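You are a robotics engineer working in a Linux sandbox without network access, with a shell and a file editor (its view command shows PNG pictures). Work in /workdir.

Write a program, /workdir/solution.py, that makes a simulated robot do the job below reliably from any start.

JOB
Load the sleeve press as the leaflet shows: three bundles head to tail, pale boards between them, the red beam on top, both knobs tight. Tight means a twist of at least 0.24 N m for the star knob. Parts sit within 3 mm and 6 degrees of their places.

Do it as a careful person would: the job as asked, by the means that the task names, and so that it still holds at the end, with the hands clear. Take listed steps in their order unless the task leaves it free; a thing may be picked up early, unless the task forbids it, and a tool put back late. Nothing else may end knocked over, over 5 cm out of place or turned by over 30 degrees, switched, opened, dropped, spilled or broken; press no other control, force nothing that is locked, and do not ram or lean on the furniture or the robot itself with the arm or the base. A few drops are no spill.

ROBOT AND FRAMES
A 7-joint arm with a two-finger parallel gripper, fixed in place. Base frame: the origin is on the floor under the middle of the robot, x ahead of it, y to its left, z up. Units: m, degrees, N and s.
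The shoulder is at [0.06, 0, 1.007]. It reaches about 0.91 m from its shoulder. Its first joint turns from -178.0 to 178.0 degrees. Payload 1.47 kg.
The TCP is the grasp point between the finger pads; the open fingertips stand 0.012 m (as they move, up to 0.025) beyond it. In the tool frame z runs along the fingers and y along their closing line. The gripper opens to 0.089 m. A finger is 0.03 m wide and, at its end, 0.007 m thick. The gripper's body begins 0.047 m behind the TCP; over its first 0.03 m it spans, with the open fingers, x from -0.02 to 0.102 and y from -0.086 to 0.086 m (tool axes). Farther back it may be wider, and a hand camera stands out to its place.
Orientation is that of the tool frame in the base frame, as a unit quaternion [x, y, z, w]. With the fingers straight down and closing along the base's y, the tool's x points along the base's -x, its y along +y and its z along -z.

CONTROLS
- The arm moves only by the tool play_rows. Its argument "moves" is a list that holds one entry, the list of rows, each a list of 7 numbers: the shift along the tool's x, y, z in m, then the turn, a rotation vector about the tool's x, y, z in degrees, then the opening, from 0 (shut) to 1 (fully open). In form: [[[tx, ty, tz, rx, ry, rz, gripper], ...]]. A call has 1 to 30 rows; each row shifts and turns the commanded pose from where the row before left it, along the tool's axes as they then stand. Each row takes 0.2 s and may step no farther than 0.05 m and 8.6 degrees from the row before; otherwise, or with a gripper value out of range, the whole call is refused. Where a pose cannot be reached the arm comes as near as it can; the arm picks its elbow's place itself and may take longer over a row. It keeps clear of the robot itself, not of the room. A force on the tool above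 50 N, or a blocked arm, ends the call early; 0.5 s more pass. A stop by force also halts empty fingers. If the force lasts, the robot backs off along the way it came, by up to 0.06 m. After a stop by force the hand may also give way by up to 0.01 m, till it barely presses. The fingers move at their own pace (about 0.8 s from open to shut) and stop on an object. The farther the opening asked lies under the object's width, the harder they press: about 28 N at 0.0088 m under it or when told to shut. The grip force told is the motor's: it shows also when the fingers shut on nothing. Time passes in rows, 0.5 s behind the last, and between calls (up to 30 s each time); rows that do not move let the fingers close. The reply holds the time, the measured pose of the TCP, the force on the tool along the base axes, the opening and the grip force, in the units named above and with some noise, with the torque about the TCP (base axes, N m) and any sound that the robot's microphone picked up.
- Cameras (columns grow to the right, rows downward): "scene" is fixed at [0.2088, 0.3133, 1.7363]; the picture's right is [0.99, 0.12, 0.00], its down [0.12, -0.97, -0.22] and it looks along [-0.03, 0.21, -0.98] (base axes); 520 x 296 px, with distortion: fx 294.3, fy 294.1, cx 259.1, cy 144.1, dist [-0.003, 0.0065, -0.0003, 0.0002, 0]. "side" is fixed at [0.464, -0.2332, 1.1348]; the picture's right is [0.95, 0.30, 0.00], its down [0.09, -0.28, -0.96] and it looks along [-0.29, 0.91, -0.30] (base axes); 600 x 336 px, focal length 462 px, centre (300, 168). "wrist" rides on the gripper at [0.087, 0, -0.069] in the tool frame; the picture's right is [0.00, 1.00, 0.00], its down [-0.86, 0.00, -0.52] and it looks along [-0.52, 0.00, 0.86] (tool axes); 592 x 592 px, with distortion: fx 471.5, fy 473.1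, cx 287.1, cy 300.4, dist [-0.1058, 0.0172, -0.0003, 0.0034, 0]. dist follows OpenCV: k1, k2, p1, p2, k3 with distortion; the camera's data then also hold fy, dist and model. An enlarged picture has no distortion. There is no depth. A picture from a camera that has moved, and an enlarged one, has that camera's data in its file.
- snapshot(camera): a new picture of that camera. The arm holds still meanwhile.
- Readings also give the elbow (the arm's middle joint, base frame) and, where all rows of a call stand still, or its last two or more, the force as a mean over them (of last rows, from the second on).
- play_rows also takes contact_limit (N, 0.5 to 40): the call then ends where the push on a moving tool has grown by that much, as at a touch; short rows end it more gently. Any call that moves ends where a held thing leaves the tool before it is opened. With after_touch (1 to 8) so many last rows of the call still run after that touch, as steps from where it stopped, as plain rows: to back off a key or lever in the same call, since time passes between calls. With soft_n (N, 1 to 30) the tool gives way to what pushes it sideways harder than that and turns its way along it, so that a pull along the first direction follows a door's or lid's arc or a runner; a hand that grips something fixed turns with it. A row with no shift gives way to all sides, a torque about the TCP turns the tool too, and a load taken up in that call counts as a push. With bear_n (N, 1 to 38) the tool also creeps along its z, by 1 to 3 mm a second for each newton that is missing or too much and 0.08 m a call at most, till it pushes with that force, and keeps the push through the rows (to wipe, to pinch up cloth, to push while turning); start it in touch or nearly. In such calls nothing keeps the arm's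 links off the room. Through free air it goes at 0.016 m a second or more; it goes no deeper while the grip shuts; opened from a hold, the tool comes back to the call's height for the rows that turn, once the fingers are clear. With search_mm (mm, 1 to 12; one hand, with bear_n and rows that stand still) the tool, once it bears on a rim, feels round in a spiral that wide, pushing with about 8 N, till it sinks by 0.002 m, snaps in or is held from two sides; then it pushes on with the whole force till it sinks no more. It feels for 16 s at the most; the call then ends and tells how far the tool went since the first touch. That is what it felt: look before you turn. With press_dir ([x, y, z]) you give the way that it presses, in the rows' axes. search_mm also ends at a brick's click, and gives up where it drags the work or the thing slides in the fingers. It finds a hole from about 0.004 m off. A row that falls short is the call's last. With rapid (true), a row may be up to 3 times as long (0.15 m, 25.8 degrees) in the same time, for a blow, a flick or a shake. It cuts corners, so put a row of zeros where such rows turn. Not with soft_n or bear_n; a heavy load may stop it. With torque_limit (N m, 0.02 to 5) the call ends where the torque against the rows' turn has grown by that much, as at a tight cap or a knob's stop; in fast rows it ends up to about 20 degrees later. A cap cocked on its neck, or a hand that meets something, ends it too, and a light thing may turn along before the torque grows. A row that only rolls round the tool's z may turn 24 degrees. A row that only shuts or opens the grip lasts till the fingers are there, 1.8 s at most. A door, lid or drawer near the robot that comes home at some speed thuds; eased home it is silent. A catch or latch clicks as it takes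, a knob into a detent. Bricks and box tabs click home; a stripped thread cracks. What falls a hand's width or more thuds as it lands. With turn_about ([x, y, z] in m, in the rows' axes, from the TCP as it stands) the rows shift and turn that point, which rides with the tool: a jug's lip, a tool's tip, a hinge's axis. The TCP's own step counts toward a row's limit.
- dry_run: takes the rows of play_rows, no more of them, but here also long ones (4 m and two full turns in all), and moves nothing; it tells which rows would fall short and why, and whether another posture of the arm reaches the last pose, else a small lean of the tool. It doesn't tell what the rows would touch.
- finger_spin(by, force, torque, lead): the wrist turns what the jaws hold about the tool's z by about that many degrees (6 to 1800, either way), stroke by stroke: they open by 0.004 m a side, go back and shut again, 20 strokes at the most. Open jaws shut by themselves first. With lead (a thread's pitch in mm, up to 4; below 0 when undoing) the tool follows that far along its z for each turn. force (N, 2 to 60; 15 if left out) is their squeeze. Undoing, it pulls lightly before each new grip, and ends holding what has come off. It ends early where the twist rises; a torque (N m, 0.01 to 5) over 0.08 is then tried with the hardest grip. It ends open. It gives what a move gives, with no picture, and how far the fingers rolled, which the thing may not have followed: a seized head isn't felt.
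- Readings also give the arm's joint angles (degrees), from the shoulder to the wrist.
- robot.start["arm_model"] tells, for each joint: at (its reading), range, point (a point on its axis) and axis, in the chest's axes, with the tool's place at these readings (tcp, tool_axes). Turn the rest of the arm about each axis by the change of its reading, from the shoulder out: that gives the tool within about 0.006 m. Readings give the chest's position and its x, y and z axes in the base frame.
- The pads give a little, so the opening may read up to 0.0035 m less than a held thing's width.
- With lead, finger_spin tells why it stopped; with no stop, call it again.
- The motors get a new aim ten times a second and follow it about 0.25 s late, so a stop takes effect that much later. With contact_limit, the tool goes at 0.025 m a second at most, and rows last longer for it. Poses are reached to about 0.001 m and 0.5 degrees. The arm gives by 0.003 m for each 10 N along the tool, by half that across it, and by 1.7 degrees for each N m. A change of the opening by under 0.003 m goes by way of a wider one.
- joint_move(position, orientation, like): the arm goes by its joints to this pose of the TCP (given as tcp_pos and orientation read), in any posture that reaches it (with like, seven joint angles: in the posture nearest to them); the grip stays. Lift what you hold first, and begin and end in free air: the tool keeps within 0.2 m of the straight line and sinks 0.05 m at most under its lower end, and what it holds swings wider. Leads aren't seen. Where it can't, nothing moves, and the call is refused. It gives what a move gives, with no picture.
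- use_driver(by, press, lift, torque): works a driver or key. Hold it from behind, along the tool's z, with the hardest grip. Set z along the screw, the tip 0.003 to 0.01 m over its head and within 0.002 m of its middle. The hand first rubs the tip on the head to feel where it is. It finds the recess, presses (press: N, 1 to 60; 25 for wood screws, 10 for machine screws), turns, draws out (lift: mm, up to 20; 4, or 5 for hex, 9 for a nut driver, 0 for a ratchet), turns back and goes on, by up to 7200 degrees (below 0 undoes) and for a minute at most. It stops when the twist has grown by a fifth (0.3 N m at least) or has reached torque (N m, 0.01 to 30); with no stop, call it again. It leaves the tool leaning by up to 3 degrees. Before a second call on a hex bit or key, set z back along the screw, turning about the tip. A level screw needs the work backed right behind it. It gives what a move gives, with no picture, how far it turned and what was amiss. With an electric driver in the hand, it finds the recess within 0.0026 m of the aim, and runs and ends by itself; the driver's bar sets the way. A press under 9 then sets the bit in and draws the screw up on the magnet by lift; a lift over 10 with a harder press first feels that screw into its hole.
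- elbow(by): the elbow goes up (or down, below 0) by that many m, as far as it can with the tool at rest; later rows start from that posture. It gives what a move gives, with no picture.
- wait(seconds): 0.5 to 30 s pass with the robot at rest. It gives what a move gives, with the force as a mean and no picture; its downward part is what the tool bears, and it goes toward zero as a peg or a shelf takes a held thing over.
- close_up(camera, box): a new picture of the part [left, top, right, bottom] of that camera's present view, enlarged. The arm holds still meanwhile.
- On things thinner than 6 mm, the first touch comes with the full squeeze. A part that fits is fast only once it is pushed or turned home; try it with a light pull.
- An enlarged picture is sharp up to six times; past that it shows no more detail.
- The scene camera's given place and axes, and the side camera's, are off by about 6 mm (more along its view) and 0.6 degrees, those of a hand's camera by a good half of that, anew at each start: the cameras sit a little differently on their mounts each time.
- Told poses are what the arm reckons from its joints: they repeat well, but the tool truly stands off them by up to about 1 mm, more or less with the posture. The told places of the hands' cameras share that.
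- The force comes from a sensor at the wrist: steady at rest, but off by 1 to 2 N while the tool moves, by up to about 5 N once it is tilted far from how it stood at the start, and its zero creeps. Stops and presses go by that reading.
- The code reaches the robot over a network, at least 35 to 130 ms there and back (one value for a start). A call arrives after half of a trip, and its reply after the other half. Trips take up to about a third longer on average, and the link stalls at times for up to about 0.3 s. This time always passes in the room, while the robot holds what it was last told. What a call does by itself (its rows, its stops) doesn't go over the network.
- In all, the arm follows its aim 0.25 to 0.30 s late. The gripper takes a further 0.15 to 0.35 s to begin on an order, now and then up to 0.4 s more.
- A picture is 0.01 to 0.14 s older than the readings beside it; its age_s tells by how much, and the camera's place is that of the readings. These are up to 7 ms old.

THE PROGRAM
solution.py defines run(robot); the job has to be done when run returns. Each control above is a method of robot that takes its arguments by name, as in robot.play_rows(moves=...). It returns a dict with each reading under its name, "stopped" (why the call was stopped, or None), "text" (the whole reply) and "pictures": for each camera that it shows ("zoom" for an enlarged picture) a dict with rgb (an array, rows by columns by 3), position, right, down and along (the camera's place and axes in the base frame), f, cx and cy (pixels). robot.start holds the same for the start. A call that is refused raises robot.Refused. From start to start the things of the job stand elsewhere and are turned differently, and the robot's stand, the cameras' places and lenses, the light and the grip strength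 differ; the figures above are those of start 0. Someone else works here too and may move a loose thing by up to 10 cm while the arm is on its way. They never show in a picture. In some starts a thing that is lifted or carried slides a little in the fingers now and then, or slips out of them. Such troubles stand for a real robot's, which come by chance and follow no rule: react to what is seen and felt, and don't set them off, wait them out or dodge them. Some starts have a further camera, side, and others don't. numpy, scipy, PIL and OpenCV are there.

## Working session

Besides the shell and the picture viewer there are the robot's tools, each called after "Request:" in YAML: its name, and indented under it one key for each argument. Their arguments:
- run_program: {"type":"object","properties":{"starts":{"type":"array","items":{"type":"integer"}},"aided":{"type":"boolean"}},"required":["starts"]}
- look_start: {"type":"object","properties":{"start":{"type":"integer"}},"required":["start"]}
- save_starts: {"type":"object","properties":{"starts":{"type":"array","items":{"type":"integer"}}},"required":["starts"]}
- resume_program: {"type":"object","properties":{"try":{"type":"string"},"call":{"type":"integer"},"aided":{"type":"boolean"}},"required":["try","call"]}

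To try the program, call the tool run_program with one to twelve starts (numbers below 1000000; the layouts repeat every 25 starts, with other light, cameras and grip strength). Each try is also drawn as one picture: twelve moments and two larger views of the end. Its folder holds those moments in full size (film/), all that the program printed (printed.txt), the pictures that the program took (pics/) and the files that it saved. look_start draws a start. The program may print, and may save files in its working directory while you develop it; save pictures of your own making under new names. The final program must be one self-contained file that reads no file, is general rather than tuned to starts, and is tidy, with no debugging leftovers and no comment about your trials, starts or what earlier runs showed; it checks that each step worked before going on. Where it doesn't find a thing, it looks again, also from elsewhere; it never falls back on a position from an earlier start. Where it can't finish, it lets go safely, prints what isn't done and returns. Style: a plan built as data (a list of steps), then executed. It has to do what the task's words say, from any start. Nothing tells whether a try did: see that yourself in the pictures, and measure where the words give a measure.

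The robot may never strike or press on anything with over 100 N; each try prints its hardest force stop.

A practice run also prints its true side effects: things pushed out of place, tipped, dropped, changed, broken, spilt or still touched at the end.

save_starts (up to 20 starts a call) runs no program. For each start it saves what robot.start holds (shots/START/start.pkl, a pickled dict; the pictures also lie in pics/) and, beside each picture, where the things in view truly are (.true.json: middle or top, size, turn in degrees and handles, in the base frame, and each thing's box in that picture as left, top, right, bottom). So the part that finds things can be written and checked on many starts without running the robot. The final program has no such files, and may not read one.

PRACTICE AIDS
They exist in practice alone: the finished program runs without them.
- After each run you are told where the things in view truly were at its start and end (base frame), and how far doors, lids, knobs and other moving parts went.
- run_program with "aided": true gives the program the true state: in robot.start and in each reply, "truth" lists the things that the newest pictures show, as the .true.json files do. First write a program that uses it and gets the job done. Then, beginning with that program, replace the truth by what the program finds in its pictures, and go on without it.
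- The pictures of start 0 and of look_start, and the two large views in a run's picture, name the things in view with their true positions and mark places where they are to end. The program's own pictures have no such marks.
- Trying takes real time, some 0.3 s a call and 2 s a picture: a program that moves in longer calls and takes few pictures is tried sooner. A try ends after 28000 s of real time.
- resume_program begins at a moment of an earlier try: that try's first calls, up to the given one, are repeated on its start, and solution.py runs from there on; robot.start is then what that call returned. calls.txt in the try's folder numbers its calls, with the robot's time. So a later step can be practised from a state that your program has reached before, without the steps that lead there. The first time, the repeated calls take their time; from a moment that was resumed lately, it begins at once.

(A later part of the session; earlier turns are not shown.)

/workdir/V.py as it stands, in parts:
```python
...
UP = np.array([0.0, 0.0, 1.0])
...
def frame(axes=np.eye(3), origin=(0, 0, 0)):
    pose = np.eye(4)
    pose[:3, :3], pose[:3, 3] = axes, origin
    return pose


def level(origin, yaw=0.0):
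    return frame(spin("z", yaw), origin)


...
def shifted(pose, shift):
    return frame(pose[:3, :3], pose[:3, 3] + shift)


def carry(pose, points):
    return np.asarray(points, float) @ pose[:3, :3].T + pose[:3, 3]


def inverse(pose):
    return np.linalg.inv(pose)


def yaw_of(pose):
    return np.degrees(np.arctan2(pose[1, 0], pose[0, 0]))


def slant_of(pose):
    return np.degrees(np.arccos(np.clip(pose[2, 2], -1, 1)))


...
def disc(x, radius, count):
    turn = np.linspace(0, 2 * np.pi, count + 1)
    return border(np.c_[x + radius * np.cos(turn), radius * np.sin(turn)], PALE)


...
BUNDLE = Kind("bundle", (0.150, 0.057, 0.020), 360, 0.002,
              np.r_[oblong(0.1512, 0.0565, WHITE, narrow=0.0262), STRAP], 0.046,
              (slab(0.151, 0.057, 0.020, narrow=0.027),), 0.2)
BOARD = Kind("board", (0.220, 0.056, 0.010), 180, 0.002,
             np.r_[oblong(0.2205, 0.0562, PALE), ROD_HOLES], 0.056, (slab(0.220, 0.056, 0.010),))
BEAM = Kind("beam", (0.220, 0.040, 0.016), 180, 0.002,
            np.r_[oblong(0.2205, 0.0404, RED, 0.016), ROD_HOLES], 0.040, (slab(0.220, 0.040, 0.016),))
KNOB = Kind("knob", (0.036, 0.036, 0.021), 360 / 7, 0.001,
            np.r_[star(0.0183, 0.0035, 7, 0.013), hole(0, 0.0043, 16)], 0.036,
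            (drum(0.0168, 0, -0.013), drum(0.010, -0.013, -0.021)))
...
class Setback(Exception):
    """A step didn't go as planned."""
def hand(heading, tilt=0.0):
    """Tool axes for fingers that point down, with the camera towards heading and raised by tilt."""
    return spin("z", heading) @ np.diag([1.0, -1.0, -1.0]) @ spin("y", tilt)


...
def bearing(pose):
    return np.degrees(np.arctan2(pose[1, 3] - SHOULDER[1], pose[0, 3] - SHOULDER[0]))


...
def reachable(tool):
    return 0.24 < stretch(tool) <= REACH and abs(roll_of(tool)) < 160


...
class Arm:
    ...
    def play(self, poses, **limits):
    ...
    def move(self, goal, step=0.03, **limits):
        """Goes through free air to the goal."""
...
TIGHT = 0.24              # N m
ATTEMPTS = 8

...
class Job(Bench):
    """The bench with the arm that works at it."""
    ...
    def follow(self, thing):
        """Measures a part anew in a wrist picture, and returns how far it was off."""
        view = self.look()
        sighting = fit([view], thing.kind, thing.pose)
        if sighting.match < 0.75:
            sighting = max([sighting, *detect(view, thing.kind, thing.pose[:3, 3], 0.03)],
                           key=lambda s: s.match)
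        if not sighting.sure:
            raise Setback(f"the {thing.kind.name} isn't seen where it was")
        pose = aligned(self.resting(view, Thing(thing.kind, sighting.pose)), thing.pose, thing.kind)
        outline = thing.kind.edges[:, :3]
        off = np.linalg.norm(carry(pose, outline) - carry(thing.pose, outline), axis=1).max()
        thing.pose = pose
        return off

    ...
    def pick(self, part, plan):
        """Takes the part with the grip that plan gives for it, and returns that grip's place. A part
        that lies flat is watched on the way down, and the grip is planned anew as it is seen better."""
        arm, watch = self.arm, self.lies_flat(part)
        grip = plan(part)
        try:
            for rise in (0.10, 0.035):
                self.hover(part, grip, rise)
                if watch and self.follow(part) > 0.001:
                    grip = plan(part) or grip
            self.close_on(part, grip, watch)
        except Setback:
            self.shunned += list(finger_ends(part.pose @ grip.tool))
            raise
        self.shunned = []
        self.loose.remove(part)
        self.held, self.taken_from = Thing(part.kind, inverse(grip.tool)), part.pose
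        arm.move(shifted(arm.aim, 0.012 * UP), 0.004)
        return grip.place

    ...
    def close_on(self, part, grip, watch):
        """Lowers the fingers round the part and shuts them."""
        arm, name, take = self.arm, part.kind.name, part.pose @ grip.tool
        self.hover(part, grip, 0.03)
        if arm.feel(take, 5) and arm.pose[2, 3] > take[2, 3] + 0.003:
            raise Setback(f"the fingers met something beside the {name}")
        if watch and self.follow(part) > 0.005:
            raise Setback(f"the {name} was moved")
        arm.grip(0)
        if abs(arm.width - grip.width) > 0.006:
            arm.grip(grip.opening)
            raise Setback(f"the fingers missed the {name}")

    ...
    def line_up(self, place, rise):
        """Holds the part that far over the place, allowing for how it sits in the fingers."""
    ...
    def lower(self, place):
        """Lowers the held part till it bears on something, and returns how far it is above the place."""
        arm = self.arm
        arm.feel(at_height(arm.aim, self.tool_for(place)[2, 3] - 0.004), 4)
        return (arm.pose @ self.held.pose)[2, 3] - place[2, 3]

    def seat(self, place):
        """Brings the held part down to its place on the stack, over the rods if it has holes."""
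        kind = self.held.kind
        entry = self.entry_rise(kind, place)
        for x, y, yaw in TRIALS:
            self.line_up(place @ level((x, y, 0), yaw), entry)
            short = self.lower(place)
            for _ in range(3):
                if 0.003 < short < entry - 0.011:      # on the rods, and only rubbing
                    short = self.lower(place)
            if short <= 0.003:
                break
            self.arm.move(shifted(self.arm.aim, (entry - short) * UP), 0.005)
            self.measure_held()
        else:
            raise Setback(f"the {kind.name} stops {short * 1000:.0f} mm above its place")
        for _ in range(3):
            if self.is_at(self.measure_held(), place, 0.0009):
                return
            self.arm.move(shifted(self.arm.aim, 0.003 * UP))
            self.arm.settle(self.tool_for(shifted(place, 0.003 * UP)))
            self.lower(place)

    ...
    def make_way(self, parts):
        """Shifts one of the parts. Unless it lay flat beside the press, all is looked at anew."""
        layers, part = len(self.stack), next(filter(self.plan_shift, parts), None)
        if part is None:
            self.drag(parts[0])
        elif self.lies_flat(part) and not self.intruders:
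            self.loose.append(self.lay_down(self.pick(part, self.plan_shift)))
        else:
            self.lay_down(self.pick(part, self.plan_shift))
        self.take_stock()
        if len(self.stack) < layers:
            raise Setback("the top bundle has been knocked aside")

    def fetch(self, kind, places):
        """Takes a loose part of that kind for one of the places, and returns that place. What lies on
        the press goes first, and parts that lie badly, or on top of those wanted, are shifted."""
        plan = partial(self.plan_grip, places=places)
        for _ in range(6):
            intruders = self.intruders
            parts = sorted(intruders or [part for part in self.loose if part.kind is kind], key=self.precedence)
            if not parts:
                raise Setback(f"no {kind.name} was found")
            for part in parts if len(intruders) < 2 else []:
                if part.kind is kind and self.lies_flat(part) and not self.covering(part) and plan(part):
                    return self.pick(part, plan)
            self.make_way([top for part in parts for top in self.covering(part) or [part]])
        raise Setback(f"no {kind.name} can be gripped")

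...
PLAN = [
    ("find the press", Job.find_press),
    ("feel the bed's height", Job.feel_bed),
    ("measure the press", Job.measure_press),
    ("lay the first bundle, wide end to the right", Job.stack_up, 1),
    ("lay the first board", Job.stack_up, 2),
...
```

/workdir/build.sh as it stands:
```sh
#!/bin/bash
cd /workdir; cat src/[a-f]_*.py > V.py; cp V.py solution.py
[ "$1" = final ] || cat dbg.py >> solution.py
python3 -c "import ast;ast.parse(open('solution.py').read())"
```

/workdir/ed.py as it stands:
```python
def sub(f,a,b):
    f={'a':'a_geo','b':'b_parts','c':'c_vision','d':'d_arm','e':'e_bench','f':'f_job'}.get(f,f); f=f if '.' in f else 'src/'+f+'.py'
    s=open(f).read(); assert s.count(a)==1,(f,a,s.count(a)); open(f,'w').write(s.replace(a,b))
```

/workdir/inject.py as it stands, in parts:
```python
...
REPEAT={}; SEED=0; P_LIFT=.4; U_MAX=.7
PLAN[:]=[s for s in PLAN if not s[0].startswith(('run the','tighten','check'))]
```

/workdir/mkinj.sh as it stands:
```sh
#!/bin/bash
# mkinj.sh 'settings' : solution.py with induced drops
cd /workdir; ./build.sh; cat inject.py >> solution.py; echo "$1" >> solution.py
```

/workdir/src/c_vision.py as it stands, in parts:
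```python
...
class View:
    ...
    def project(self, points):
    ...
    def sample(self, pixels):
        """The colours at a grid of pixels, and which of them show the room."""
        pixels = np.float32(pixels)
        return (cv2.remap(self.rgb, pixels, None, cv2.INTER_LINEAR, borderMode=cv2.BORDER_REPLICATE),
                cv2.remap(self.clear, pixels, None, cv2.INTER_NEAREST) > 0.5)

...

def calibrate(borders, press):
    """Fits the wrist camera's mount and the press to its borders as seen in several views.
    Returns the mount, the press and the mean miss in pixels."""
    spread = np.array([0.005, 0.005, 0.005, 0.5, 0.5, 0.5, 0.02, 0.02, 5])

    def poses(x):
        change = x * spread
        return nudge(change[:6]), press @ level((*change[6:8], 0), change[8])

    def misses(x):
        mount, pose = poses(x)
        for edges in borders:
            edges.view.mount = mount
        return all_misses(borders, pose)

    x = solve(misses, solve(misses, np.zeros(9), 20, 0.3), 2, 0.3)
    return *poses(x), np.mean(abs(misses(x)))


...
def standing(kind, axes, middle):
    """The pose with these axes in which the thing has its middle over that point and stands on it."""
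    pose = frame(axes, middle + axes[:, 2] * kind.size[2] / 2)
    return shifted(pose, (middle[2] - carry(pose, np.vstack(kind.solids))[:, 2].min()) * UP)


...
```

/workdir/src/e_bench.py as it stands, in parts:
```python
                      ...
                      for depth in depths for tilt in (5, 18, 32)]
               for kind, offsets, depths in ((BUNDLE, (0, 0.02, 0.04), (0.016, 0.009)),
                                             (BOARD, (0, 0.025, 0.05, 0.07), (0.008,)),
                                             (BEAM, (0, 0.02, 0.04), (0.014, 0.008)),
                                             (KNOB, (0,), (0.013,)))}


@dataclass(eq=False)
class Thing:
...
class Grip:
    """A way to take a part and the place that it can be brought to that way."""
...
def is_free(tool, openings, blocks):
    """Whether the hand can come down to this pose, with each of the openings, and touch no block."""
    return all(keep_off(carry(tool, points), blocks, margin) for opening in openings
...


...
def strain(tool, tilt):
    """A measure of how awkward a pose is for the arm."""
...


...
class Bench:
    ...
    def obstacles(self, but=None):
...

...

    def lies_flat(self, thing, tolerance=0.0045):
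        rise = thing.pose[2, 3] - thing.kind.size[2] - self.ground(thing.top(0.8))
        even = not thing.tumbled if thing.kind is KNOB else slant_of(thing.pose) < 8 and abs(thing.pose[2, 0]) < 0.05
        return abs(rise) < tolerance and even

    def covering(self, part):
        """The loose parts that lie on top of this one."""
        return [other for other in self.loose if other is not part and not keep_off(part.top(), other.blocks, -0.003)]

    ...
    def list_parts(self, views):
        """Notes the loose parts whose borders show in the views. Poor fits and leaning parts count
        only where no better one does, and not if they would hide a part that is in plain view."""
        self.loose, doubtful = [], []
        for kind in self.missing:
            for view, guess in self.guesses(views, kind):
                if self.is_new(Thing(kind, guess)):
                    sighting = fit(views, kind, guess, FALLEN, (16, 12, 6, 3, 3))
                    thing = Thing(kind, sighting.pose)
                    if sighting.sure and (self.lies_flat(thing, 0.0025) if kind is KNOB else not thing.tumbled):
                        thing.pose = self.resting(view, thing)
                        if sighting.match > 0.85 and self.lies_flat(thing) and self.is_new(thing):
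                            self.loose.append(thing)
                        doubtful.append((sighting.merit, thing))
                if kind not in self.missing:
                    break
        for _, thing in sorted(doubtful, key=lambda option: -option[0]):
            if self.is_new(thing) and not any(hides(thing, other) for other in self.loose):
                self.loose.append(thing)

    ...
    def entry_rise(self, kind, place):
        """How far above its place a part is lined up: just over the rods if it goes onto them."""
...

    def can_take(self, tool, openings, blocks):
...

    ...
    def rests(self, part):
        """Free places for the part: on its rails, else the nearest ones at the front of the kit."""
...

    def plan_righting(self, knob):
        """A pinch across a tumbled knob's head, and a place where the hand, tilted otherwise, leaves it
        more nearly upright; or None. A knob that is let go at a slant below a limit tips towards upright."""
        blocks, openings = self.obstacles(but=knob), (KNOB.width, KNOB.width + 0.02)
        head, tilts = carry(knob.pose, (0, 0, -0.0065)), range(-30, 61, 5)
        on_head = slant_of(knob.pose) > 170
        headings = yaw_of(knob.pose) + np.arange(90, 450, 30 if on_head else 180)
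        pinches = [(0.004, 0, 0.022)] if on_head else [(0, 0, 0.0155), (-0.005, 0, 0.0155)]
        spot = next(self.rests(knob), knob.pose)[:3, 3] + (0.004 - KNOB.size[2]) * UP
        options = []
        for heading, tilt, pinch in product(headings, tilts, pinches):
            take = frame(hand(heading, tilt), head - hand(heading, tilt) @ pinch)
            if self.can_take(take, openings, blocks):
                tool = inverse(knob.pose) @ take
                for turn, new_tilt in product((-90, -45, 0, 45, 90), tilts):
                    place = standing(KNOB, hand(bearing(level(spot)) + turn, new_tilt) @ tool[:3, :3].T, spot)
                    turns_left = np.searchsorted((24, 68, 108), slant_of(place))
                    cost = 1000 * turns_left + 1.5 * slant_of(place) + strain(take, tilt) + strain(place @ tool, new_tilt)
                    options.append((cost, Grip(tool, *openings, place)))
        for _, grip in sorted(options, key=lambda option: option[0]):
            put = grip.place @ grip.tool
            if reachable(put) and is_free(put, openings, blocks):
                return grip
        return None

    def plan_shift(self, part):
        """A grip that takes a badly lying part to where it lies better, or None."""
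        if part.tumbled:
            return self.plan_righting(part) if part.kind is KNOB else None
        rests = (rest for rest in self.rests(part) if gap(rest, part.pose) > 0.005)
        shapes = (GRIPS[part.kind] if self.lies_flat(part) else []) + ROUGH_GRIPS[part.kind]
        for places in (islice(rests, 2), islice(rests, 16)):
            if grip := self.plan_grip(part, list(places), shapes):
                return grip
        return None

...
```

```bash
cd /workdir; python3 - <<'E'
from ed import sub
sub('c','''def calibrate(''','''def evenness(views, pose):
    """Near 1 if a knob's top face has one shade. Upside down, it shows the dark wall of its stem there."""
    ring = carry(pose, np.r_[disc(0, 0.0075, 16), disc(0, 0.0115, 24)][:, :3])
    samples = (view.sample(view.project(ring)[None]) for view in views)
    shades = [np.percentile(rgb.sum(2)[clear], (5, 80)) for rgb, clear in samples if clear.mean() > 0.7]
    return np.median([dark / light for dark, light in shades] or 0)


def calibrate(''')
sub('e','''               for kind, offsets, depths in ((BUNDLE, (0, 0.02, 0.04), (0.016, 0.009)),
                                             (BOARD, (0, 0.025, 0.05, 0.07), (0.008,)),
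                                             (BEAM, (0, 0.02, 0.04), (0.014, 0.008)),
                                             (KNOB, (0,), (0.013,)))}
''','''               for kind, offsets, depths in ((BUNDLE, (0, 0.02, 0.04), (0.016, 0.009)),
                                             (BOARD, (0, 0.025, 0.05, 0.07), (0.008,)),
                                             (BEAM, (0, 0.02, 0.04), (0.014, 0.008)))}

# Pinches on a knob that lies badly, the firmest first: the middle of its head in the tool frame.
PINCHES = [(0, 0, 0.011), (0, 0, 0.0155), (-0.005, 0, 0.0155), (0.005, 0, 0.0155), (0.004, 0, 0.022)]
''')
sub('e','''    def covering(self, part):''','''    def lies_well(self, part):
        """Whether it lies flat and no grip has failed on it."""
        return self.lies_flat(part) and all(np.linalg.norm(part.spine - point, axis=1).min() > 0.04
                                            for point in self.shunned)

    def covering(self, part):''')
sub('e','''                    if sighting.sure and (self.lies_flat(thing, 0.0025) if kind is KNOB else not thing.tumbled):
''','''                    upright = self.lies_flat(thing) and evenness(views, thing.pose) > 0.8 if kind is KNOB else True
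                    if sighting.sure and upright and not thing.tumbled:
''')
sub('e','''    def lies_flat(self, thing, tolerance=0.0045):''','''    def lies_flat(self, thing):''')
sub('e','abs(rise) < tolerance and even','abs(rise) < 0.0045 and even')
s=open('src/e_bench.py').read()
a=s.index('    def plan_righting'); b=s.index('    def plan_shift')
s=s[:a]+'''    def plan_righting(self, knob):
        """A pinch on a knob, and a free place where the hand, tilted otherwise, leaves it more nearly
        upright; or None. Let go at a slant, a knob tips to the nearest of its steady ways of lying.
        A pinch that isn't square to the head serves only to get the knob out of a tight spot."""
        blocks, openings, tilts = self.obstacles(but=knob), (KNOB.width, KNOB.width + 0.02), range(-30, 61, 15)
        head = carry(knob.pose, (0, 0, -0.0065))
        spot = next(self.rests(knob), knob.pose)[:3, 3] + (0.004 - KNOB.size[2]) * UP
        options = []
        for way, tilt, (rank, pinch) in product(range(0, 360, 30), tilts, enumerate(PINCHES)):
            axes = hand(yaw_of(knob.pose) + way, tilt)
            take = frame(axes, head - axes @ pinch)
            if self.can_take(take, openings, blocks):
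                tool = inverse(knob.pose) @ take
                square = abs(tool[2, 1]) < 0.1
                for turn, new_tilt in product((-90, -45, 0, 45, 90), tilts if square else [tilt]):
                    place = standing(KNOB, hand(bearing(level(spot)) + turn, new_tilt) @ tool[:3, :3].T, spot)
                    turns_left = np.searchsorted((24, 68, 108), slant_of(place)) if square else 4
                    effort = 15 * rank + 1.5 * slant_of(place) + strain(take, tilt) + strain(place @ tool, new_tilt)
                    options.append(((turns_left, effort), Grip(tool, *openings, place)))
        for _, grip in sorted(options, key=lambda option: option[0]):
            put = grip.place @ grip.tool
            if reachable(put) and is_free(put, openings, blocks):
                return grip
        return None

'''+s[b:]
open('src/e_bench.py','w').write(s)
sub('e','''        if part.tumbled:
            return self.plan_righting(part) if part.kind is KNOB else None
''','''        if part.kind is KNOB:
            return self.plan_righting(part)
        if part.tumbled:
            return None
''')
sub('f','''        if not sighting.sure:
            raise Setback(f"the {thing.kind.name} isn't seen where it was")
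''','''        if not sighting.sure or thing.kind is KNOB and evenness([view], sighting.pose) < 0.5:
            raise Setback(f"the {thing.kind.name} isn't seen as it was")
''')
sub('f','''        that lies flat is watched''','''        that lies well is watched''')
sub('f','''        arm, watch = self.arm, self.lies_flat(part)''','''        arm, watch = self.arm, self.lies_well(part)''')
sub('f','''        if watch and self.follow(part) > 0.005:
            raise Setback(f"the {name} was moved")
        arm.grip(0)
        if abs(arm.width - grip.width) > 0.006:
''','''        if watch and (self.follow(part) > 0.005 or not self.lies_flat(part)):
            raise Setback(f"the {name} doesn't lie as it did")
        arm.grip(0)
        if abs(arm.width - grip.width) > (0.006 if watch else 0.018):
''')
sub('f','''        elif self.lies_flat(part) and not self.intruders:''','''        elif self.lies_well(part) and not self.intruders:''')
sub('f','''Unless it lay flat beside the press''','''Unless it lay well beside the press''')
sub('f','''part.kind is kind and self.lies_flat(part) and''','''part.kind is kind and self.lies_well(part) and''')
sub('f','''        for _ in range(3):
            self.line_up(place, self.entry_rise(KNOB, place))
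            self.lower(place)
            arm.play([arm.aim] * 5, bear_n=8, search_mm=4)
''','''        for search in ({}, {"search_mm": 4}, {"search_mm": 4}, {"search_mm": 6}):
            self.line_up(place, self.entry_rise(KNOB, place))
            self.lower(place)
            arm.play([arm.aim] * 8, bear_n=8, **search)
''')
sub('f','ATTEMPTS = 8','ATTEMPTS = 10')
sub('inject.py','''PLAN[:]=''','''_sk=Job.set_knob
def _set(self,side):
    _sk(self,side); self.arm.grip(0.052); self.arm.move(shifted(self.arm.aim,0.025*UP),0.01)
PLAN[:]=[(s[0],_set,*s[2:]) if s[1] is _sk else s for s in PLAN]
PLAN[:]=''')
E
./build.sh; grep -n "TRUTH" runs/030_start1009/dbg.txt | cut -c1-10 | wc -l;  (python3 t22.py 030_start1009:5,6,9,10,12,13,14 > /tmp/o1 2>&1 & python3 t22.py 030_start1014:4,5,6  030_start1003:7,8,9,11 030_start1001:2,3 > /tmp/o2 2>&1; wait); cat /tmp/o1 /tmp/o2 | grep -v spot
```

```text
23
030_start1009 5 kn e3.6 t22/0 | kn e0.8 t180/180^ stack 6 12+2s
      shift knob [364 -38 1 h62 t-15] off 1 [237 -117 13 h173 t60] slant 105 S0.58 0.47 1s
030_start1009 6 kn e1.7 | kn e3.6 t22/0 stack 6 11+1s
030_start1009 9 kn e4.4 t46/180^ stack 6 12+1s
      drag knob ('[138 30 34 h-140 t30]', array([40., -4.,  0.])) 0s
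030_start1009 10 kn e4.3 t25/0 stack 6 11+1s
030_start1009 12 kn e4.0 t45/180^ stack 6 12+1s
      drag knob ('[139 28 34 h-160 t30]', array([ 36., -17.,   0.])) 0s
030_start1009 13 kn e0.6 t46/45^ stack 6 11+1s
      shift knob [145 37 13 h175 t60] off 0 [141 -115 19 h2 t15] slant 0 S0.57 0.41 1s
030_start1009 14 kn e6.0 t90/45^ stack 6 13+1s
      shift knob [153 31 18 h155 t30] off 0 [120 -116 12 h2 t60] slant 15 S0.51 0.47 1s
030_start1014 4 kn e1.0 | kn e1.2 t180/180^ stack 6 11+1s
      shift knob [276 27 13 h75 t-15] off 2 [203 -143 13 h8 t60] slant 105 S0.49 0.35 0s
030_start1014 5 kn e1.0 t180/180^ | kn e1.2 t180/180^ stack 6 13+2s
      shift knob [18 -73 13 h-98 t-15] off -2 [6 -125 13 h35 t60] slant 105 S0.35 0.43 0s
      shift knob [275 27 13 h97 t-15] off 2 [203 -117 13 h8 t60] slant 105 S0.49 0.37 1s
030_start1014 6 kn e0.7 t180/180^ | kn e1.1 t180/180^ stack 6 16+2s
      shift knob [18 -73 13 h-85 t-15] off -2 [6 -125 13 h35 t60] slant 105 S0.34 0.43 0s
      shift knob [275 27 13 h80 t-15] off 2 [203 -117 13 h8 t60] slant 105 S0.49 0.37 1s
030_start1003 7 kn e5.7 t45/0^ MISSING knob(-43,191,-18 y107 t0) stack 6 13+1s
      shift knob [143 -23 13 h-15 t-15] off 3 [142 -111 17 h63 t-15] slant 0 S0.38 0.37 0s
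030_start1003 8 kn e1.6 t46/45^ MISSING knob(-43,191,-18 y107 t0) stack 6 13+1s
      shift knob [148 0 22 h-155 t15] off -8 [150 -109 26 h-162 t15] slant 45 S0.45 0.33 0s
030_start1003 9 kn e1.3 t46/45^ MISSING knob(-43,191,-18 y107 t0) stack 6 12+1s
      shift knob [153 -11 18 h155 t30] off -13 [152 -109 22 h-162 t30] slant 45 S0.36 0.35 0s
030_start1003 11 kn e1.2 t5/0^ MISSING knob(-43,191,-18 y107 t0) stack 6 13+1s
      shift knob [156 -24 16 h145 t30] off 7 [126 -119 20 h18 t30] slant 0 S0.33 0.34 0s
030_start1001 2 kn e1.0 | kn e1.5 t180/180^ stack 6 11+1s
      shift knob [343 70 1 h160 t-15] off 0 [203 -119 13 h14 t60] slant 105 S0.54 0.42 0s
030_start1001 3 kn e1.0 t180/180^ | kn e1.3 t180/180^ stack 6 13+2s
      shift knob [219 -52 13 h87 t-15] off 2 [203 -119 13 h14 t60] slant 105 S0.47 0.42 0s
      shift knob [346 70 1 h22 t-15] off 2 [183 -120 13 h16 t60] slant 105 S0.55 0.42 0s
```

```bash
cd /workdir; python3 - <<'E'
from ed import sub
sub('e','''        head = carry(knob.pose, (0, 0, -0.0065))
''','''        head, stem = carry(knob.pose, [(0, 0, -0.0065), (0, 0, -0.017)])
''')
sub('e','''        for way, tilt, (rank, pinch) in product(range(0, 360, 30), tilts, enumerate(PINCHES)):''','''        for aim, way, tilt, (rank, pinch) in product((head, stem), range(0, 360, 30), tilts, enumerate(PINCHES)):''')
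sub('e','frame(axes, head - axes @ pinch)','frame(axes, aim - axes @ pinch)')
sub('e','square = abs(tool[2, 1]) < 0.1','square = aim is head and abs(tool[2, 1]) < 0.1')
sub('e','the middle of its head in the tool frame','the middle of its head or stem in the tool frame')
E
./build.sh; python3 t22.py 030_start1009:9,12 | grep -v spot;  ./mkinj.sh 'P_DROP=dict(bundle=.35,board=.6,beam=.7,knob=.8); REPEAT=dict(knob=2); SEED=1; P_LIFT=.3; U_MAX=.7'
```

```text
030_start1009 9 kn e4.4 t46/180^ stack 6 11+1s
      shift knob [146 26 18 h-170 t30] off 13 [154 -114 22 h-178 t30] slant 180 S0.57 0.42 0s
030_start1009 12 kn e4.0 t45/180^ stack 6 11+1s
      shift knob [145 22 18 h170 t30] off 13 [154 -114 22 h-178 t30] slant 180 S0.53 0.42 0s
```

Request:
run_program:
  starts: [1001,1002,1005,1009,1010,1011,1012,1013]
  aided: true

```text
start 1001: the program ran to its end; ended at 1507 s after 740 calls; force stops 0; side effects: fp knob1 on the floor; picture: runs/031_start1001/film.png
truly, at the start (base frame, m): yellow strapped bundle middle [0.437, 0.51, 0.762], turned -87.0 degrees; pale pressing board middle [0.605, 0.582, 0.767], turned 0.0 degrees; yellow strapped bundle middle [0.437, 0.32, 0.762], turned -92.0 degrees; pale pressing board middle [0.605, 0.497, 0.767], turned 0.0 degrees; yellow strapped bundle middle [0.437, 0.13, 0.762], turned -86.0 degrees; red beam middle [0.605, 0.145, 0.77], turned 0.0 degrees; star knob middle [0.548, 0.043, 0.762], turned -24.0 degrees; star knob middle [0.651, 0.048, 0.762], turned -136.0 degrees
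truly, at the end (base frame, m): yellow strapped bundle middle [0.586, 0.32, 0.778], turned -90.0 degrees; pale pressing board middle [0.586, 0.32, 0.823], turned 90.0 degrees; yellow strapped bundle middle [0.585, 0.32, 0.808], turned 90.0 degrees; pale pressing board middle [0.585, 0.321, 0.793], turned 90.0 degrees; yellow strapped bundle middle [0.586, 0.321, 0.838], turned -90.0 degrees; red beam middle [0.585, 0.321, 0.856], turned 90.0 degrees; star knob middle [0.585, 0.414, 0.882], turned 10.0 degrees; star knob middle [0.578, -0.778, 0.018], turned -88.0 degrees; iron press bed middle [0.585, 0.32, 0.816], turned -90.0 degrees; press kit board middle [0.555, 0.32, 0.751], turned -90.0 degrees; press leaflet middle [0.911, 0.267, 0.873], turned -95.0 degrees
lay the second board: injected drop of the board
lay the third bundle, wide end to the right: injected drop of the bundle
lay the red beam: injected drop of the beam
lay the red beam: the beam isn't seen as it was
set a knob on the left rod: injected drop of the knob
set a knob on the right rod: injected drop of the knob
set a knob on the right rod: injected drop of the knob
set a knob on the right rod: no knob was found
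set a knob on the right rod: no knob was found
set a knob on the right rod: no knob was found
set a knob on the right rod: no knob was found
set a knob on the right rod: no knob was found
set a knob on the right rod: no knob was found
set a knob on the right rod: no knob was found
set a knob on the right rod: no knob was found
Not done: set a knob on the right rod; take the hand away

start 1002: the program ran to its end; ended at 889 s after 460 calls; force stops 0; side effects: none; picture: runs/031_start1002/film.png
truly, at the start (base frame, m): yellow strapped bundle middle [0.387, 0.51, 0.762], turned -87.0 degrees; pale pressing board middle [0.555, 0.582, 0.767], turned 0.0 degrees; yellow strapped bundle middle [0.417, 0.33, 0.762], turned -110.0 degrees; pale pressing board middle [0.555, 0.497, 0.767], turned 0.0 degrees; yellow strapped bundle middle [0.387, 0.13, 0.762], turned -86.0 degrees; red beam middle [0.555, 0.145, 0.77], turned 0.0 degrees; star knob middle [0.505, 0.06, 0.762], turned -90.0 degrees; star knob middle [0.579, 0.055, 0.762], turned -57.0 degrees
truly, at the end (base frame, m): yellow strapped bundle middle [0.536, 0.321, 0.778], turned -90.0 degrees; pale pressing board middle [0.536, 0.321, 0.823], turned 90.0 degrees; yellow strapped bundle middle [0.536, 0.321, 0.808], turned 90.0 degrees; pale pressing board middle [0.536, 0.321, 0.793], turned 90.0 degrees; yellow strapped bundle middle [0.536, 0.321, 0.838], turned -90.0 degrees; red beam middle [0.536, 0.32, 0.856], turned 90.0 degrees; star knob middle [0.535, 0.226, 0.882], turned 92.0 degrees; star knob middle [0.535, 0.414, 0.882], turned 145.0 degrees; iron press bed middle [0.535, 0.32, 0.816], turned -90.0 degrees; press kit board middle [0.505, 0.32, 0.751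], turned -90.0 degrees; press leaflet middle [0.849, 0.273, 0.873], turned -98.0 degrees
lay the red beam: injected drop of the beam
set a knob on the left rod: injected drop of the knob
set a knob on the left rod: injected drop of the knob
set a knob on the right rod: injected drop of the knob
The press is loaded and both knobs are tight.

start 1005: the program ran to its end; ended at 1494 s after 724 calls; force stops 0; side effects: none; picture: runs/031_start1005/film.png
truly, at the start (base frame, m): yellow strapped bundle middle [0.09, 0.528, 0.762], turned -42.0 degrees; pale pressing board middle [0.158, 0.698, 0.767], turned 45.0 degrees; yellow strapped bundle middle [0.228, 0.416, 0.762], turned -71.0 degrees; pale pressing board middle [0.218, 0.638, 0.767], turned 45.0 degrees; yellow strapped bundle middle [0.359, 0.26, 0.762], turned -41.0 degrees; red beam middle [0.467, 0.389, 0.77], turned 45.0 degrees; star knob middle [0.491, 0.293, 0.762], turned -45.0 degrees; star knob middle [0.552, 0.354, 0.762], turned -45.0 degrees; press kit board middle [0.308, 0.477, 0.751], turned -45.0 degrees; iron press bed middle [0.329, 0.499, 0.816], turned -45.0 degrees
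truly, at the end (base frame, m): yellow strapped bundle middle [0.329, 0.499, 0.778], turned -45.0 degrees; pale pressing board middle [0.329, 0.499, 0.823], turned 135.0 degrees; yellow strapped bundle middle [0.329, 0.499, 0.808], turned 135.0 degrees; pale pressing board middle [0.329, 0.499, 0.793], turned 135.0 degrees; yellow strapped bundle middle [0.329, 0.499, 0.838], turned -45.0 degrees; red beam middle [0.329, 0.499, 0.856], turned 135.0 degrees; star knob middle [0.33, 0.479, 0.879], turned -12.0 degrees; star knob middle [0.262, 0.565, 0.882], turned -135.0 degrees; iron press bed middle [0.329, 0.499, 0.816], turned -45.0 degrees; press leaflet middle [0.604, 0.613, 0.873], turned -49.0 degrees; press kit board middle [0.308, 0.477, 0.751], turned -45.0 degrees
lay the first board: injected drop of the board
lay the red beam: injected drop of the beam
set a knob on the left rod: injected drop of the knob
set a knob on the left rod: injected drop of the knob
set a knob on the right rod: no knob was found
set a knob on the right rod: no knob was found
set a knob on the right rod: no knob was found
set a knob on the right rod: no knob was found
set a knob on the right rod: no knob was found
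set a knob on the right rod: no knob was found
set a knob on the right rod: no knob was found
set a knob on the right rod: no knob was found
set a knob on the right rod: no knob was found
set a knob on the right rod: no knob was found
Not done: set a knob on the right rod; take the hand away

start 1009: the program ran to its end; ended at 1442 s after 676 calls; force stops 0; side effects: none; picture: runs/031_start1009/film.png
truly, at the start (base frame, m): yellow strapped bundle middle [0.125, 0.564, 0.762], turned -42.0 degrees; pale pressing board middle [0.193, 0.733, 0.767], turned 45.0 degrees; yellow strapped bundle middle [0.274, 0.445, 0.762], turned -53.0 degrees; pale pressing board middle [0.253, 0.673, 0.767], turned 45.0 degrees; yellow strapped bundle middle [0.394, 0.295, 0.762], turned -41.0 degrees; red beam middle [0.502, 0.424, 0.77], turned 45.0 degrees; star knob middle [0.52, 0.347, 0.762], turned -144.0 degrees; star knob middle [0.587, 0.389, 0.762], turned -45.0 degrees; press kit board middle [0.343, 0.513, 0.751], turned -45.0 degrees; iron press bed middle [0.364, 0.534, 0.816], turned -45.0 degrees
truly, at the end (base frame, m): yellow strapped bundle middle [0.364, 0.534, 0.778], turned -45.0 degrees; pale pressing board middle [0.365, 0.535, 0.823], turned 135.0 degrees; yellow strapped bundle middle [0.364, 0.535, 0.808], turned 135.0 degrees; pale pressing board middle [0.364, 0.534, 0.793], turned 135.0 degrees; yellow strapped bundle middle [0.365, 0.535, 0.838], turned -45.0 degrees; red beam middle [0.365, 0.535, 0.856], turned 135.0 degrees; star knob middle [0.431, 0.468, 0.882], turned 65.0 degrees; star knob middle [0.298, 0.6, 0.882], turned 24.0 degrees; iron press bed middle [0.364, 0.534, 0.816], turned -45.0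 degrees; press kit board middle [0.343, 0.513, 0.751], turned -45.0 degrees; press leaflet middle [0.473, 0.812, 0.873], turned -47.0 degrees
lay the first bundle, wide end to the right: injected drop of the bundle
lay the first bundle, wide end to the right: the bundle has slid too far in the fingers
lay the second board: the part slipped out of the fingers
lay the red beam: injected drop of the beam
lay the red beam: the part slipped out of the fingers
set a knob on the left rod: injected drop of the knob
set a knob on the left rod: the part slipped out of the fingers
set a knob on the right rod: the part slipped out of the fingers
set a knob on the right rod: injected drop of the knob
set a knob on the right rod: the part slipped out of the fingers
The press is loaded and both knobs are tight.

start 1010: the program ran to its end; ended at 1576 s after 709 calls; force stops 0; side effects: fp knob0 on the floor; fp knob1 is still touched; picture: runs/031_start1010/film.png
truly, at the start (base frame, m): yellow strapped bundle middle [0.09, 0.528, 0.762], turned -42.0 degrees; pale pressing board middle [0.158, 0.698, 0.767], turned 45.0 degrees; yellow strapped bundle middle [0.224, 0.394, 0.762], turned -47.0 degrees; pale pressing board middle [0.218, 0.638, 0.767], turned 45.0 degrees; yellow strapped bundle middle [0.359, 0.26, 0.762], turned -41.0 degrees; red beam middle [0.467, 0.389, 0.77], turned 45.0 degrees; star knob middle [0.491, 0.293, 0.762], turned -45.0 degrees; star knob middle [0.552, 0.354, 0.762], turned -45.0 degrees; iron press bed middle [0.329, 0.499, 0.816], turned -45.0 degrees; press kit board middle [0.308, 0.477, 0.751], turned -45.0 degrees
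truly, at the end (base frame, m): yellow strapped bundle middle [0.329, 0.499, 0.778], turned -45.0 degrees; pale pressing board middle [0.328, 0.5, 0.823], turned 135.0 degrees; yellow strapped bundle middle [0.329, 0.499, 0.808], turned 135.0 degrees; pale pressing board middle [0.329, 0.499, 0.793], turned 135.0 degrees; yellow strapped bundle middle [0.329, 0.499, 0.838], turned -45.0 degrees; red beam middle [0.328, 0.5, 0.856], turned 135.0 degrees; star knob middle [0.98, 0.268, 0.01], turned 138.0 degrees; star knob middle [0.345, 0.264, 0.849], turned 171.0 degrees; press kit board middle [0.308, 0.477, 0.751], turned -45.0 degrees; iron press bed middle [0.329, 0.499, 0.816], turned -45.0 degrees
set a knob on the left rod: injected drop of the knob
set a knob on the left rod: injected drop of the knob
set a knob on the left rod: the part slipped out of the fingers
set a knob on the left rod: the part slipped out of the fingers
set a knob on the left rod: the part slipped out of the fingers
set a knob on the left rod: the part slipped out of the fingers
set a knob on the left rod: a pose was out of reach
set a knob on the left rod: a pose was out of reach
set a knob on the left rod: the arm was stopped: stopped in row 1: the arm was blocked (arm near the robot's body); the commanded pose is now the measured one
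set a knob on the left rod: the arm was stopped: stopped in row 1: the arm was blocked (arm near the robot's body); the commanded pose is now the measured one
let go: the arm was stopped: stopped in row 1: the arm was blocked (arm near the robot's body); the commanded pose is now the measured one
let go: the arm was stopped: stopped in row 1: the arm was blocked (arm near the robot's body); the commanded pose is now the measured one
let go: the arm was stopped: stopped in row 1: the arm was blocked (arm near the robot's body); the commanded pose is now the measured one
let go: the arm was stopped: stopped in row 1: the arm was blocked (arm near the robot's body); the commanded pose is now the measured one
let go: the arm was stopped: stopped in row 1: the arm was blocked (arm near the robot's body); the commanded pose is now the measured one
let go: the arm was stopped: stopped in row 1: the arm was blocked (arm near the robot's body); the commanded pose is now the measured one
let go: the arm was stopped: stopped in row 1: the arm was blocked (arm near the robot's body); the commanded pose is now the measured one
let go: the arm was stopped: stopped in row 1: the arm was blocked (arm near the robot's body); the commanded pose is now the measured one
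let go: the arm was stopped: stopped in row 1: the arm was blocked (arm near the robot's body); the commanded pose is now the measured one
let go: the arm was stopped: stopped in row 1: the arm was blocked (arm near the robot's body); the commanded pose is now the measured one
Not done: set a knob on the left rod; set a knob on the right rod; take the hand away

start 1011: the program ran to its end; ended at 1785 s after 816 calls; force stops 0; side effects: none; picture: runs/031_start1011/film.png
truly, at the start (base frame, m): yellow strapped bundle middle [-0.016, 0.564, 0.762], turned -42.0 degrees; pale pressing board middle [0.052, 0.733, 0.767], turned 45.0 degrees; yellow strapped bundle middle [0.118, 0.429, 0.762], turned -47.0 degrees; pale pressing board middle [0.112, 0.673, 0.767], turned 45.0 degrees; yellow strapped bundle middle [0.252, 0.295, 0.762], turned -41.0 degrees; red beam middle [0.361, 0.424, 0.77], turned 45.0 degrees; star knob middle [0.385, 0.329, 0.762], turned -45.0 degrees; star knob middle [0.445, 0.389, 0.762], turned -45.0 degrees; iron press bed middle [0.223, 0.534, 0.816], turned -45.0 degrees; press kit board middle [0.202, 0.513, 0.751], turned -45.0 degrees
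truly, at the end (base frame, m): yellow strapped bundle middle [0.223, 0.534, 0.778], turned -45.0 degrees; pale pressing board middle [0.222, 0.534, 0.823], turned 135.0 degrees; yellow strapped bundle middle [0.223, 0.534, 0.808], turned 135.0 degrees; pale pressing board middle [0.223, 0.535, 0.793], turned 135.0 degrees; yellow strapped bundle middle [0.222, 0.535, 0.838], turned -45.0 degrees; red beam middle [0.223, 0.535, 0.856], turned 135.0 degrees; star knob middle [0.156, 0.6, 0.882], turned 14.0 degrees; star knob middle [0.289, 0.468, 0.882], turned 71.0 degrees; iron press bed middle [0.223, 0.534, 0.816], turned -45.0 degrees; press kit board middle [0.202, 0.513, 0.751], turned -45.0 degrees; press leaflet middle [0.521, 0.685, 0.873], turned -52.0 degrees
lay the first board: injected drop of the board
lay the second bundle, wide end to the left: injected drop of the bundle
lay the second board: injected drop of the board
lay the third bundle, wide end to the right: injected drop of the bundle
set a knob on the left rod: injected drop of the knob
set a knob on the left rod: injected drop of the knob
set a knob on the right rod: the fingers missed the knob
set a knob on the right rod: injected drop of the knob
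set a knob on the right rod: injected drop of the knob
The press is loaded and both knobs are tight.

start 1012: the program ran to its end; ended at 1283 s after 506 calls; force stops 0; side effects: none; picture: runs/031_start1012/film.png
truly, at the start (base frame, m): yellow strapped bundle middle [0.054, 0.564, 0.762], turned -42.0 degrees; pale pressing board middle [0.122, 0.733, 0.767], turned 45.0 degrees; yellow strapped bundle middle [0.202, 0.416, 0.762], turned 10.0 degrees; pale pressing board middle [0.182, 0.673, 0.767], turned 45.0 degrees; yellow strapped bundle middle [0.323, 0.295, 0.762], turned -41.0 degrees; red beam middle [0.431, 0.424, 0.77], turned 45.0 degrees; star knob middle [0.44, 0.322, 0.762], turned 111.0 degrees; star knob middle [0.497, 0.4, 0.762], turned -111.0 degrees; iron press bed middle [0.293, 0.534, 0.816], turned -45.0 degrees; press kit board middle [0.272, 0.513, 0.751], turned -45.0 degrees
truly, at the end (base frame, m): yellow strapped bundle middle [0.294, 0.534, 0.778], turned -45.0 degrees; pale pressing board middle [0.276, 0.671, 0.793], turned 84.0 degrees; yellow strapped bundle middle [0.293, 0.534, 0.808], turned 135.0 degrees; pale pressing board middle [0.293, 0.534, 0.793], turned 135.0 degrees; yellow strapped bundle middle [0.323, 0.295, 0.762], turned -41.0 degrees; red beam middle [0.431, 0.424, 0.77], turned 45.0 degrees; star knob middle [0.44, 0.322, 0.762], turned 111.0 degrees; star knob middle [0.497, 0.4, 0.762], turned -111.0 degrees; press leaflet middle [0.392, 0.827, 0.873], turned -41.0 degrees; iron press bed middle [0.293, 0.534, 0.816], turned -45.0 degrees; press kit board middle [0.272, 0.513, 0.751], turned -45.0 degrees
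lay the first board: injected drop of the board
lay the second board: injected drop of the board
lay the second board: there is no way to get at the board
lay the second board: the fingers missed the board
lay the second board: the fingers missed the board
lay the second board: the fingers missed the board
lay the second board: no board was found
lay the second board: the fingers missed the board
lay the second board: there is no way to get at the board
lay the second board: the fingers missed the board
lay the second board: there is no way to get at the board
Not done: lay the second board; lay the third bundle, wide end to the right; lay the red beam; set a knob on the left rod; set a knob on the right rod; take the hand away

start 1013: the program ran to its end; ended at 1140 s after 588 calls; force stops 0; side effects: none; picture: runs/031_start1013/film.png
truly, at the start (base frame, m): yellow strapped bundle middle [0.019, 0.599, 0.762], turned -42.0 degrees; pale pressing board middle [0.087, 0.769, 0.767], turned 45.0 degrees; yellow strapped bundle middle [0.153, 0.465, 0.762], turned -47.0 degrees; pale pressing board middle [0.147, 0.709, 0.767], turned 45.0 degrees; yellow strapped bundle middle [0.288, 0.33, 0.762], turned -41.0 degrees; red beam middle [0.396, 0.46, 0.77], turned 45.0 degrees; star knob middle [0.435, 0.37, 0.762], turned -118.0 degrees; star knob middle [0.481, 0.424, 0.762], turned -45.0 degrees; iron press bed middle [0.258, 0.569, 0.816], turned -45.0 degrees; press kit board middle [0.237, 0.548, 0.751], turned -45.0 degrees; press leaflet middle [0.533, 0.709, 0.873], turned -39.0 degrees
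truly, at the end (base frame, m): yellow strapped bundle middle [0.259, 0.57, 0.778], turned -45.0 degrees; pale pressing board middle [0.258, 0.57, 0.823], turned 135.0 degrees; yellow strapped bundle middle [0.258, 0.57, 0.808], turned 135.0 degrees; pale pressing board middle [0.259, 0.571, 0.793], turned 135.0 degrees; yellow strapped bundle middle [0.258, 0.571, 0.838], turned -45.0 degrees; red beam middle [0.259, 0.57, 0.856], turned 135.0 degrees; star knob middle [0.325, 0.503, 0.882], turned -25.0 degrees; star knob middle [0.192, 0.636, 0.882], turned -10.0 degrees; iron press bed middle [0.258, 0.569, 0.816], turned -45.0 degrees; press kit board middle [0.237, 0.548, 0.751], turned -45.0 degrees; press leaflet middle [0.533, 0.709, 0.873], turned -39.0 degrees
lay the first bundle, wide end to the right: the part slipped out of the fingers
lay the first board: the part slipped out of the fingers
lay the second bundle, wide end to the left: injected drop of the bundle
lay the third bundle, wide end to the right: the bundle isn't seen as it was
lay the third bundle, wide end to the right: injected drop of the bundle
lay the third bundle, wide end to the right: the part slipped out of the fingers
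lay the third bundle, wide end to the right: the part slipped out of the fingers
set a knob on the right rod: injected drop of the knob
set a knob on the right rod: injected drop of the knob
The press is loaded and both knobs are tight.
```

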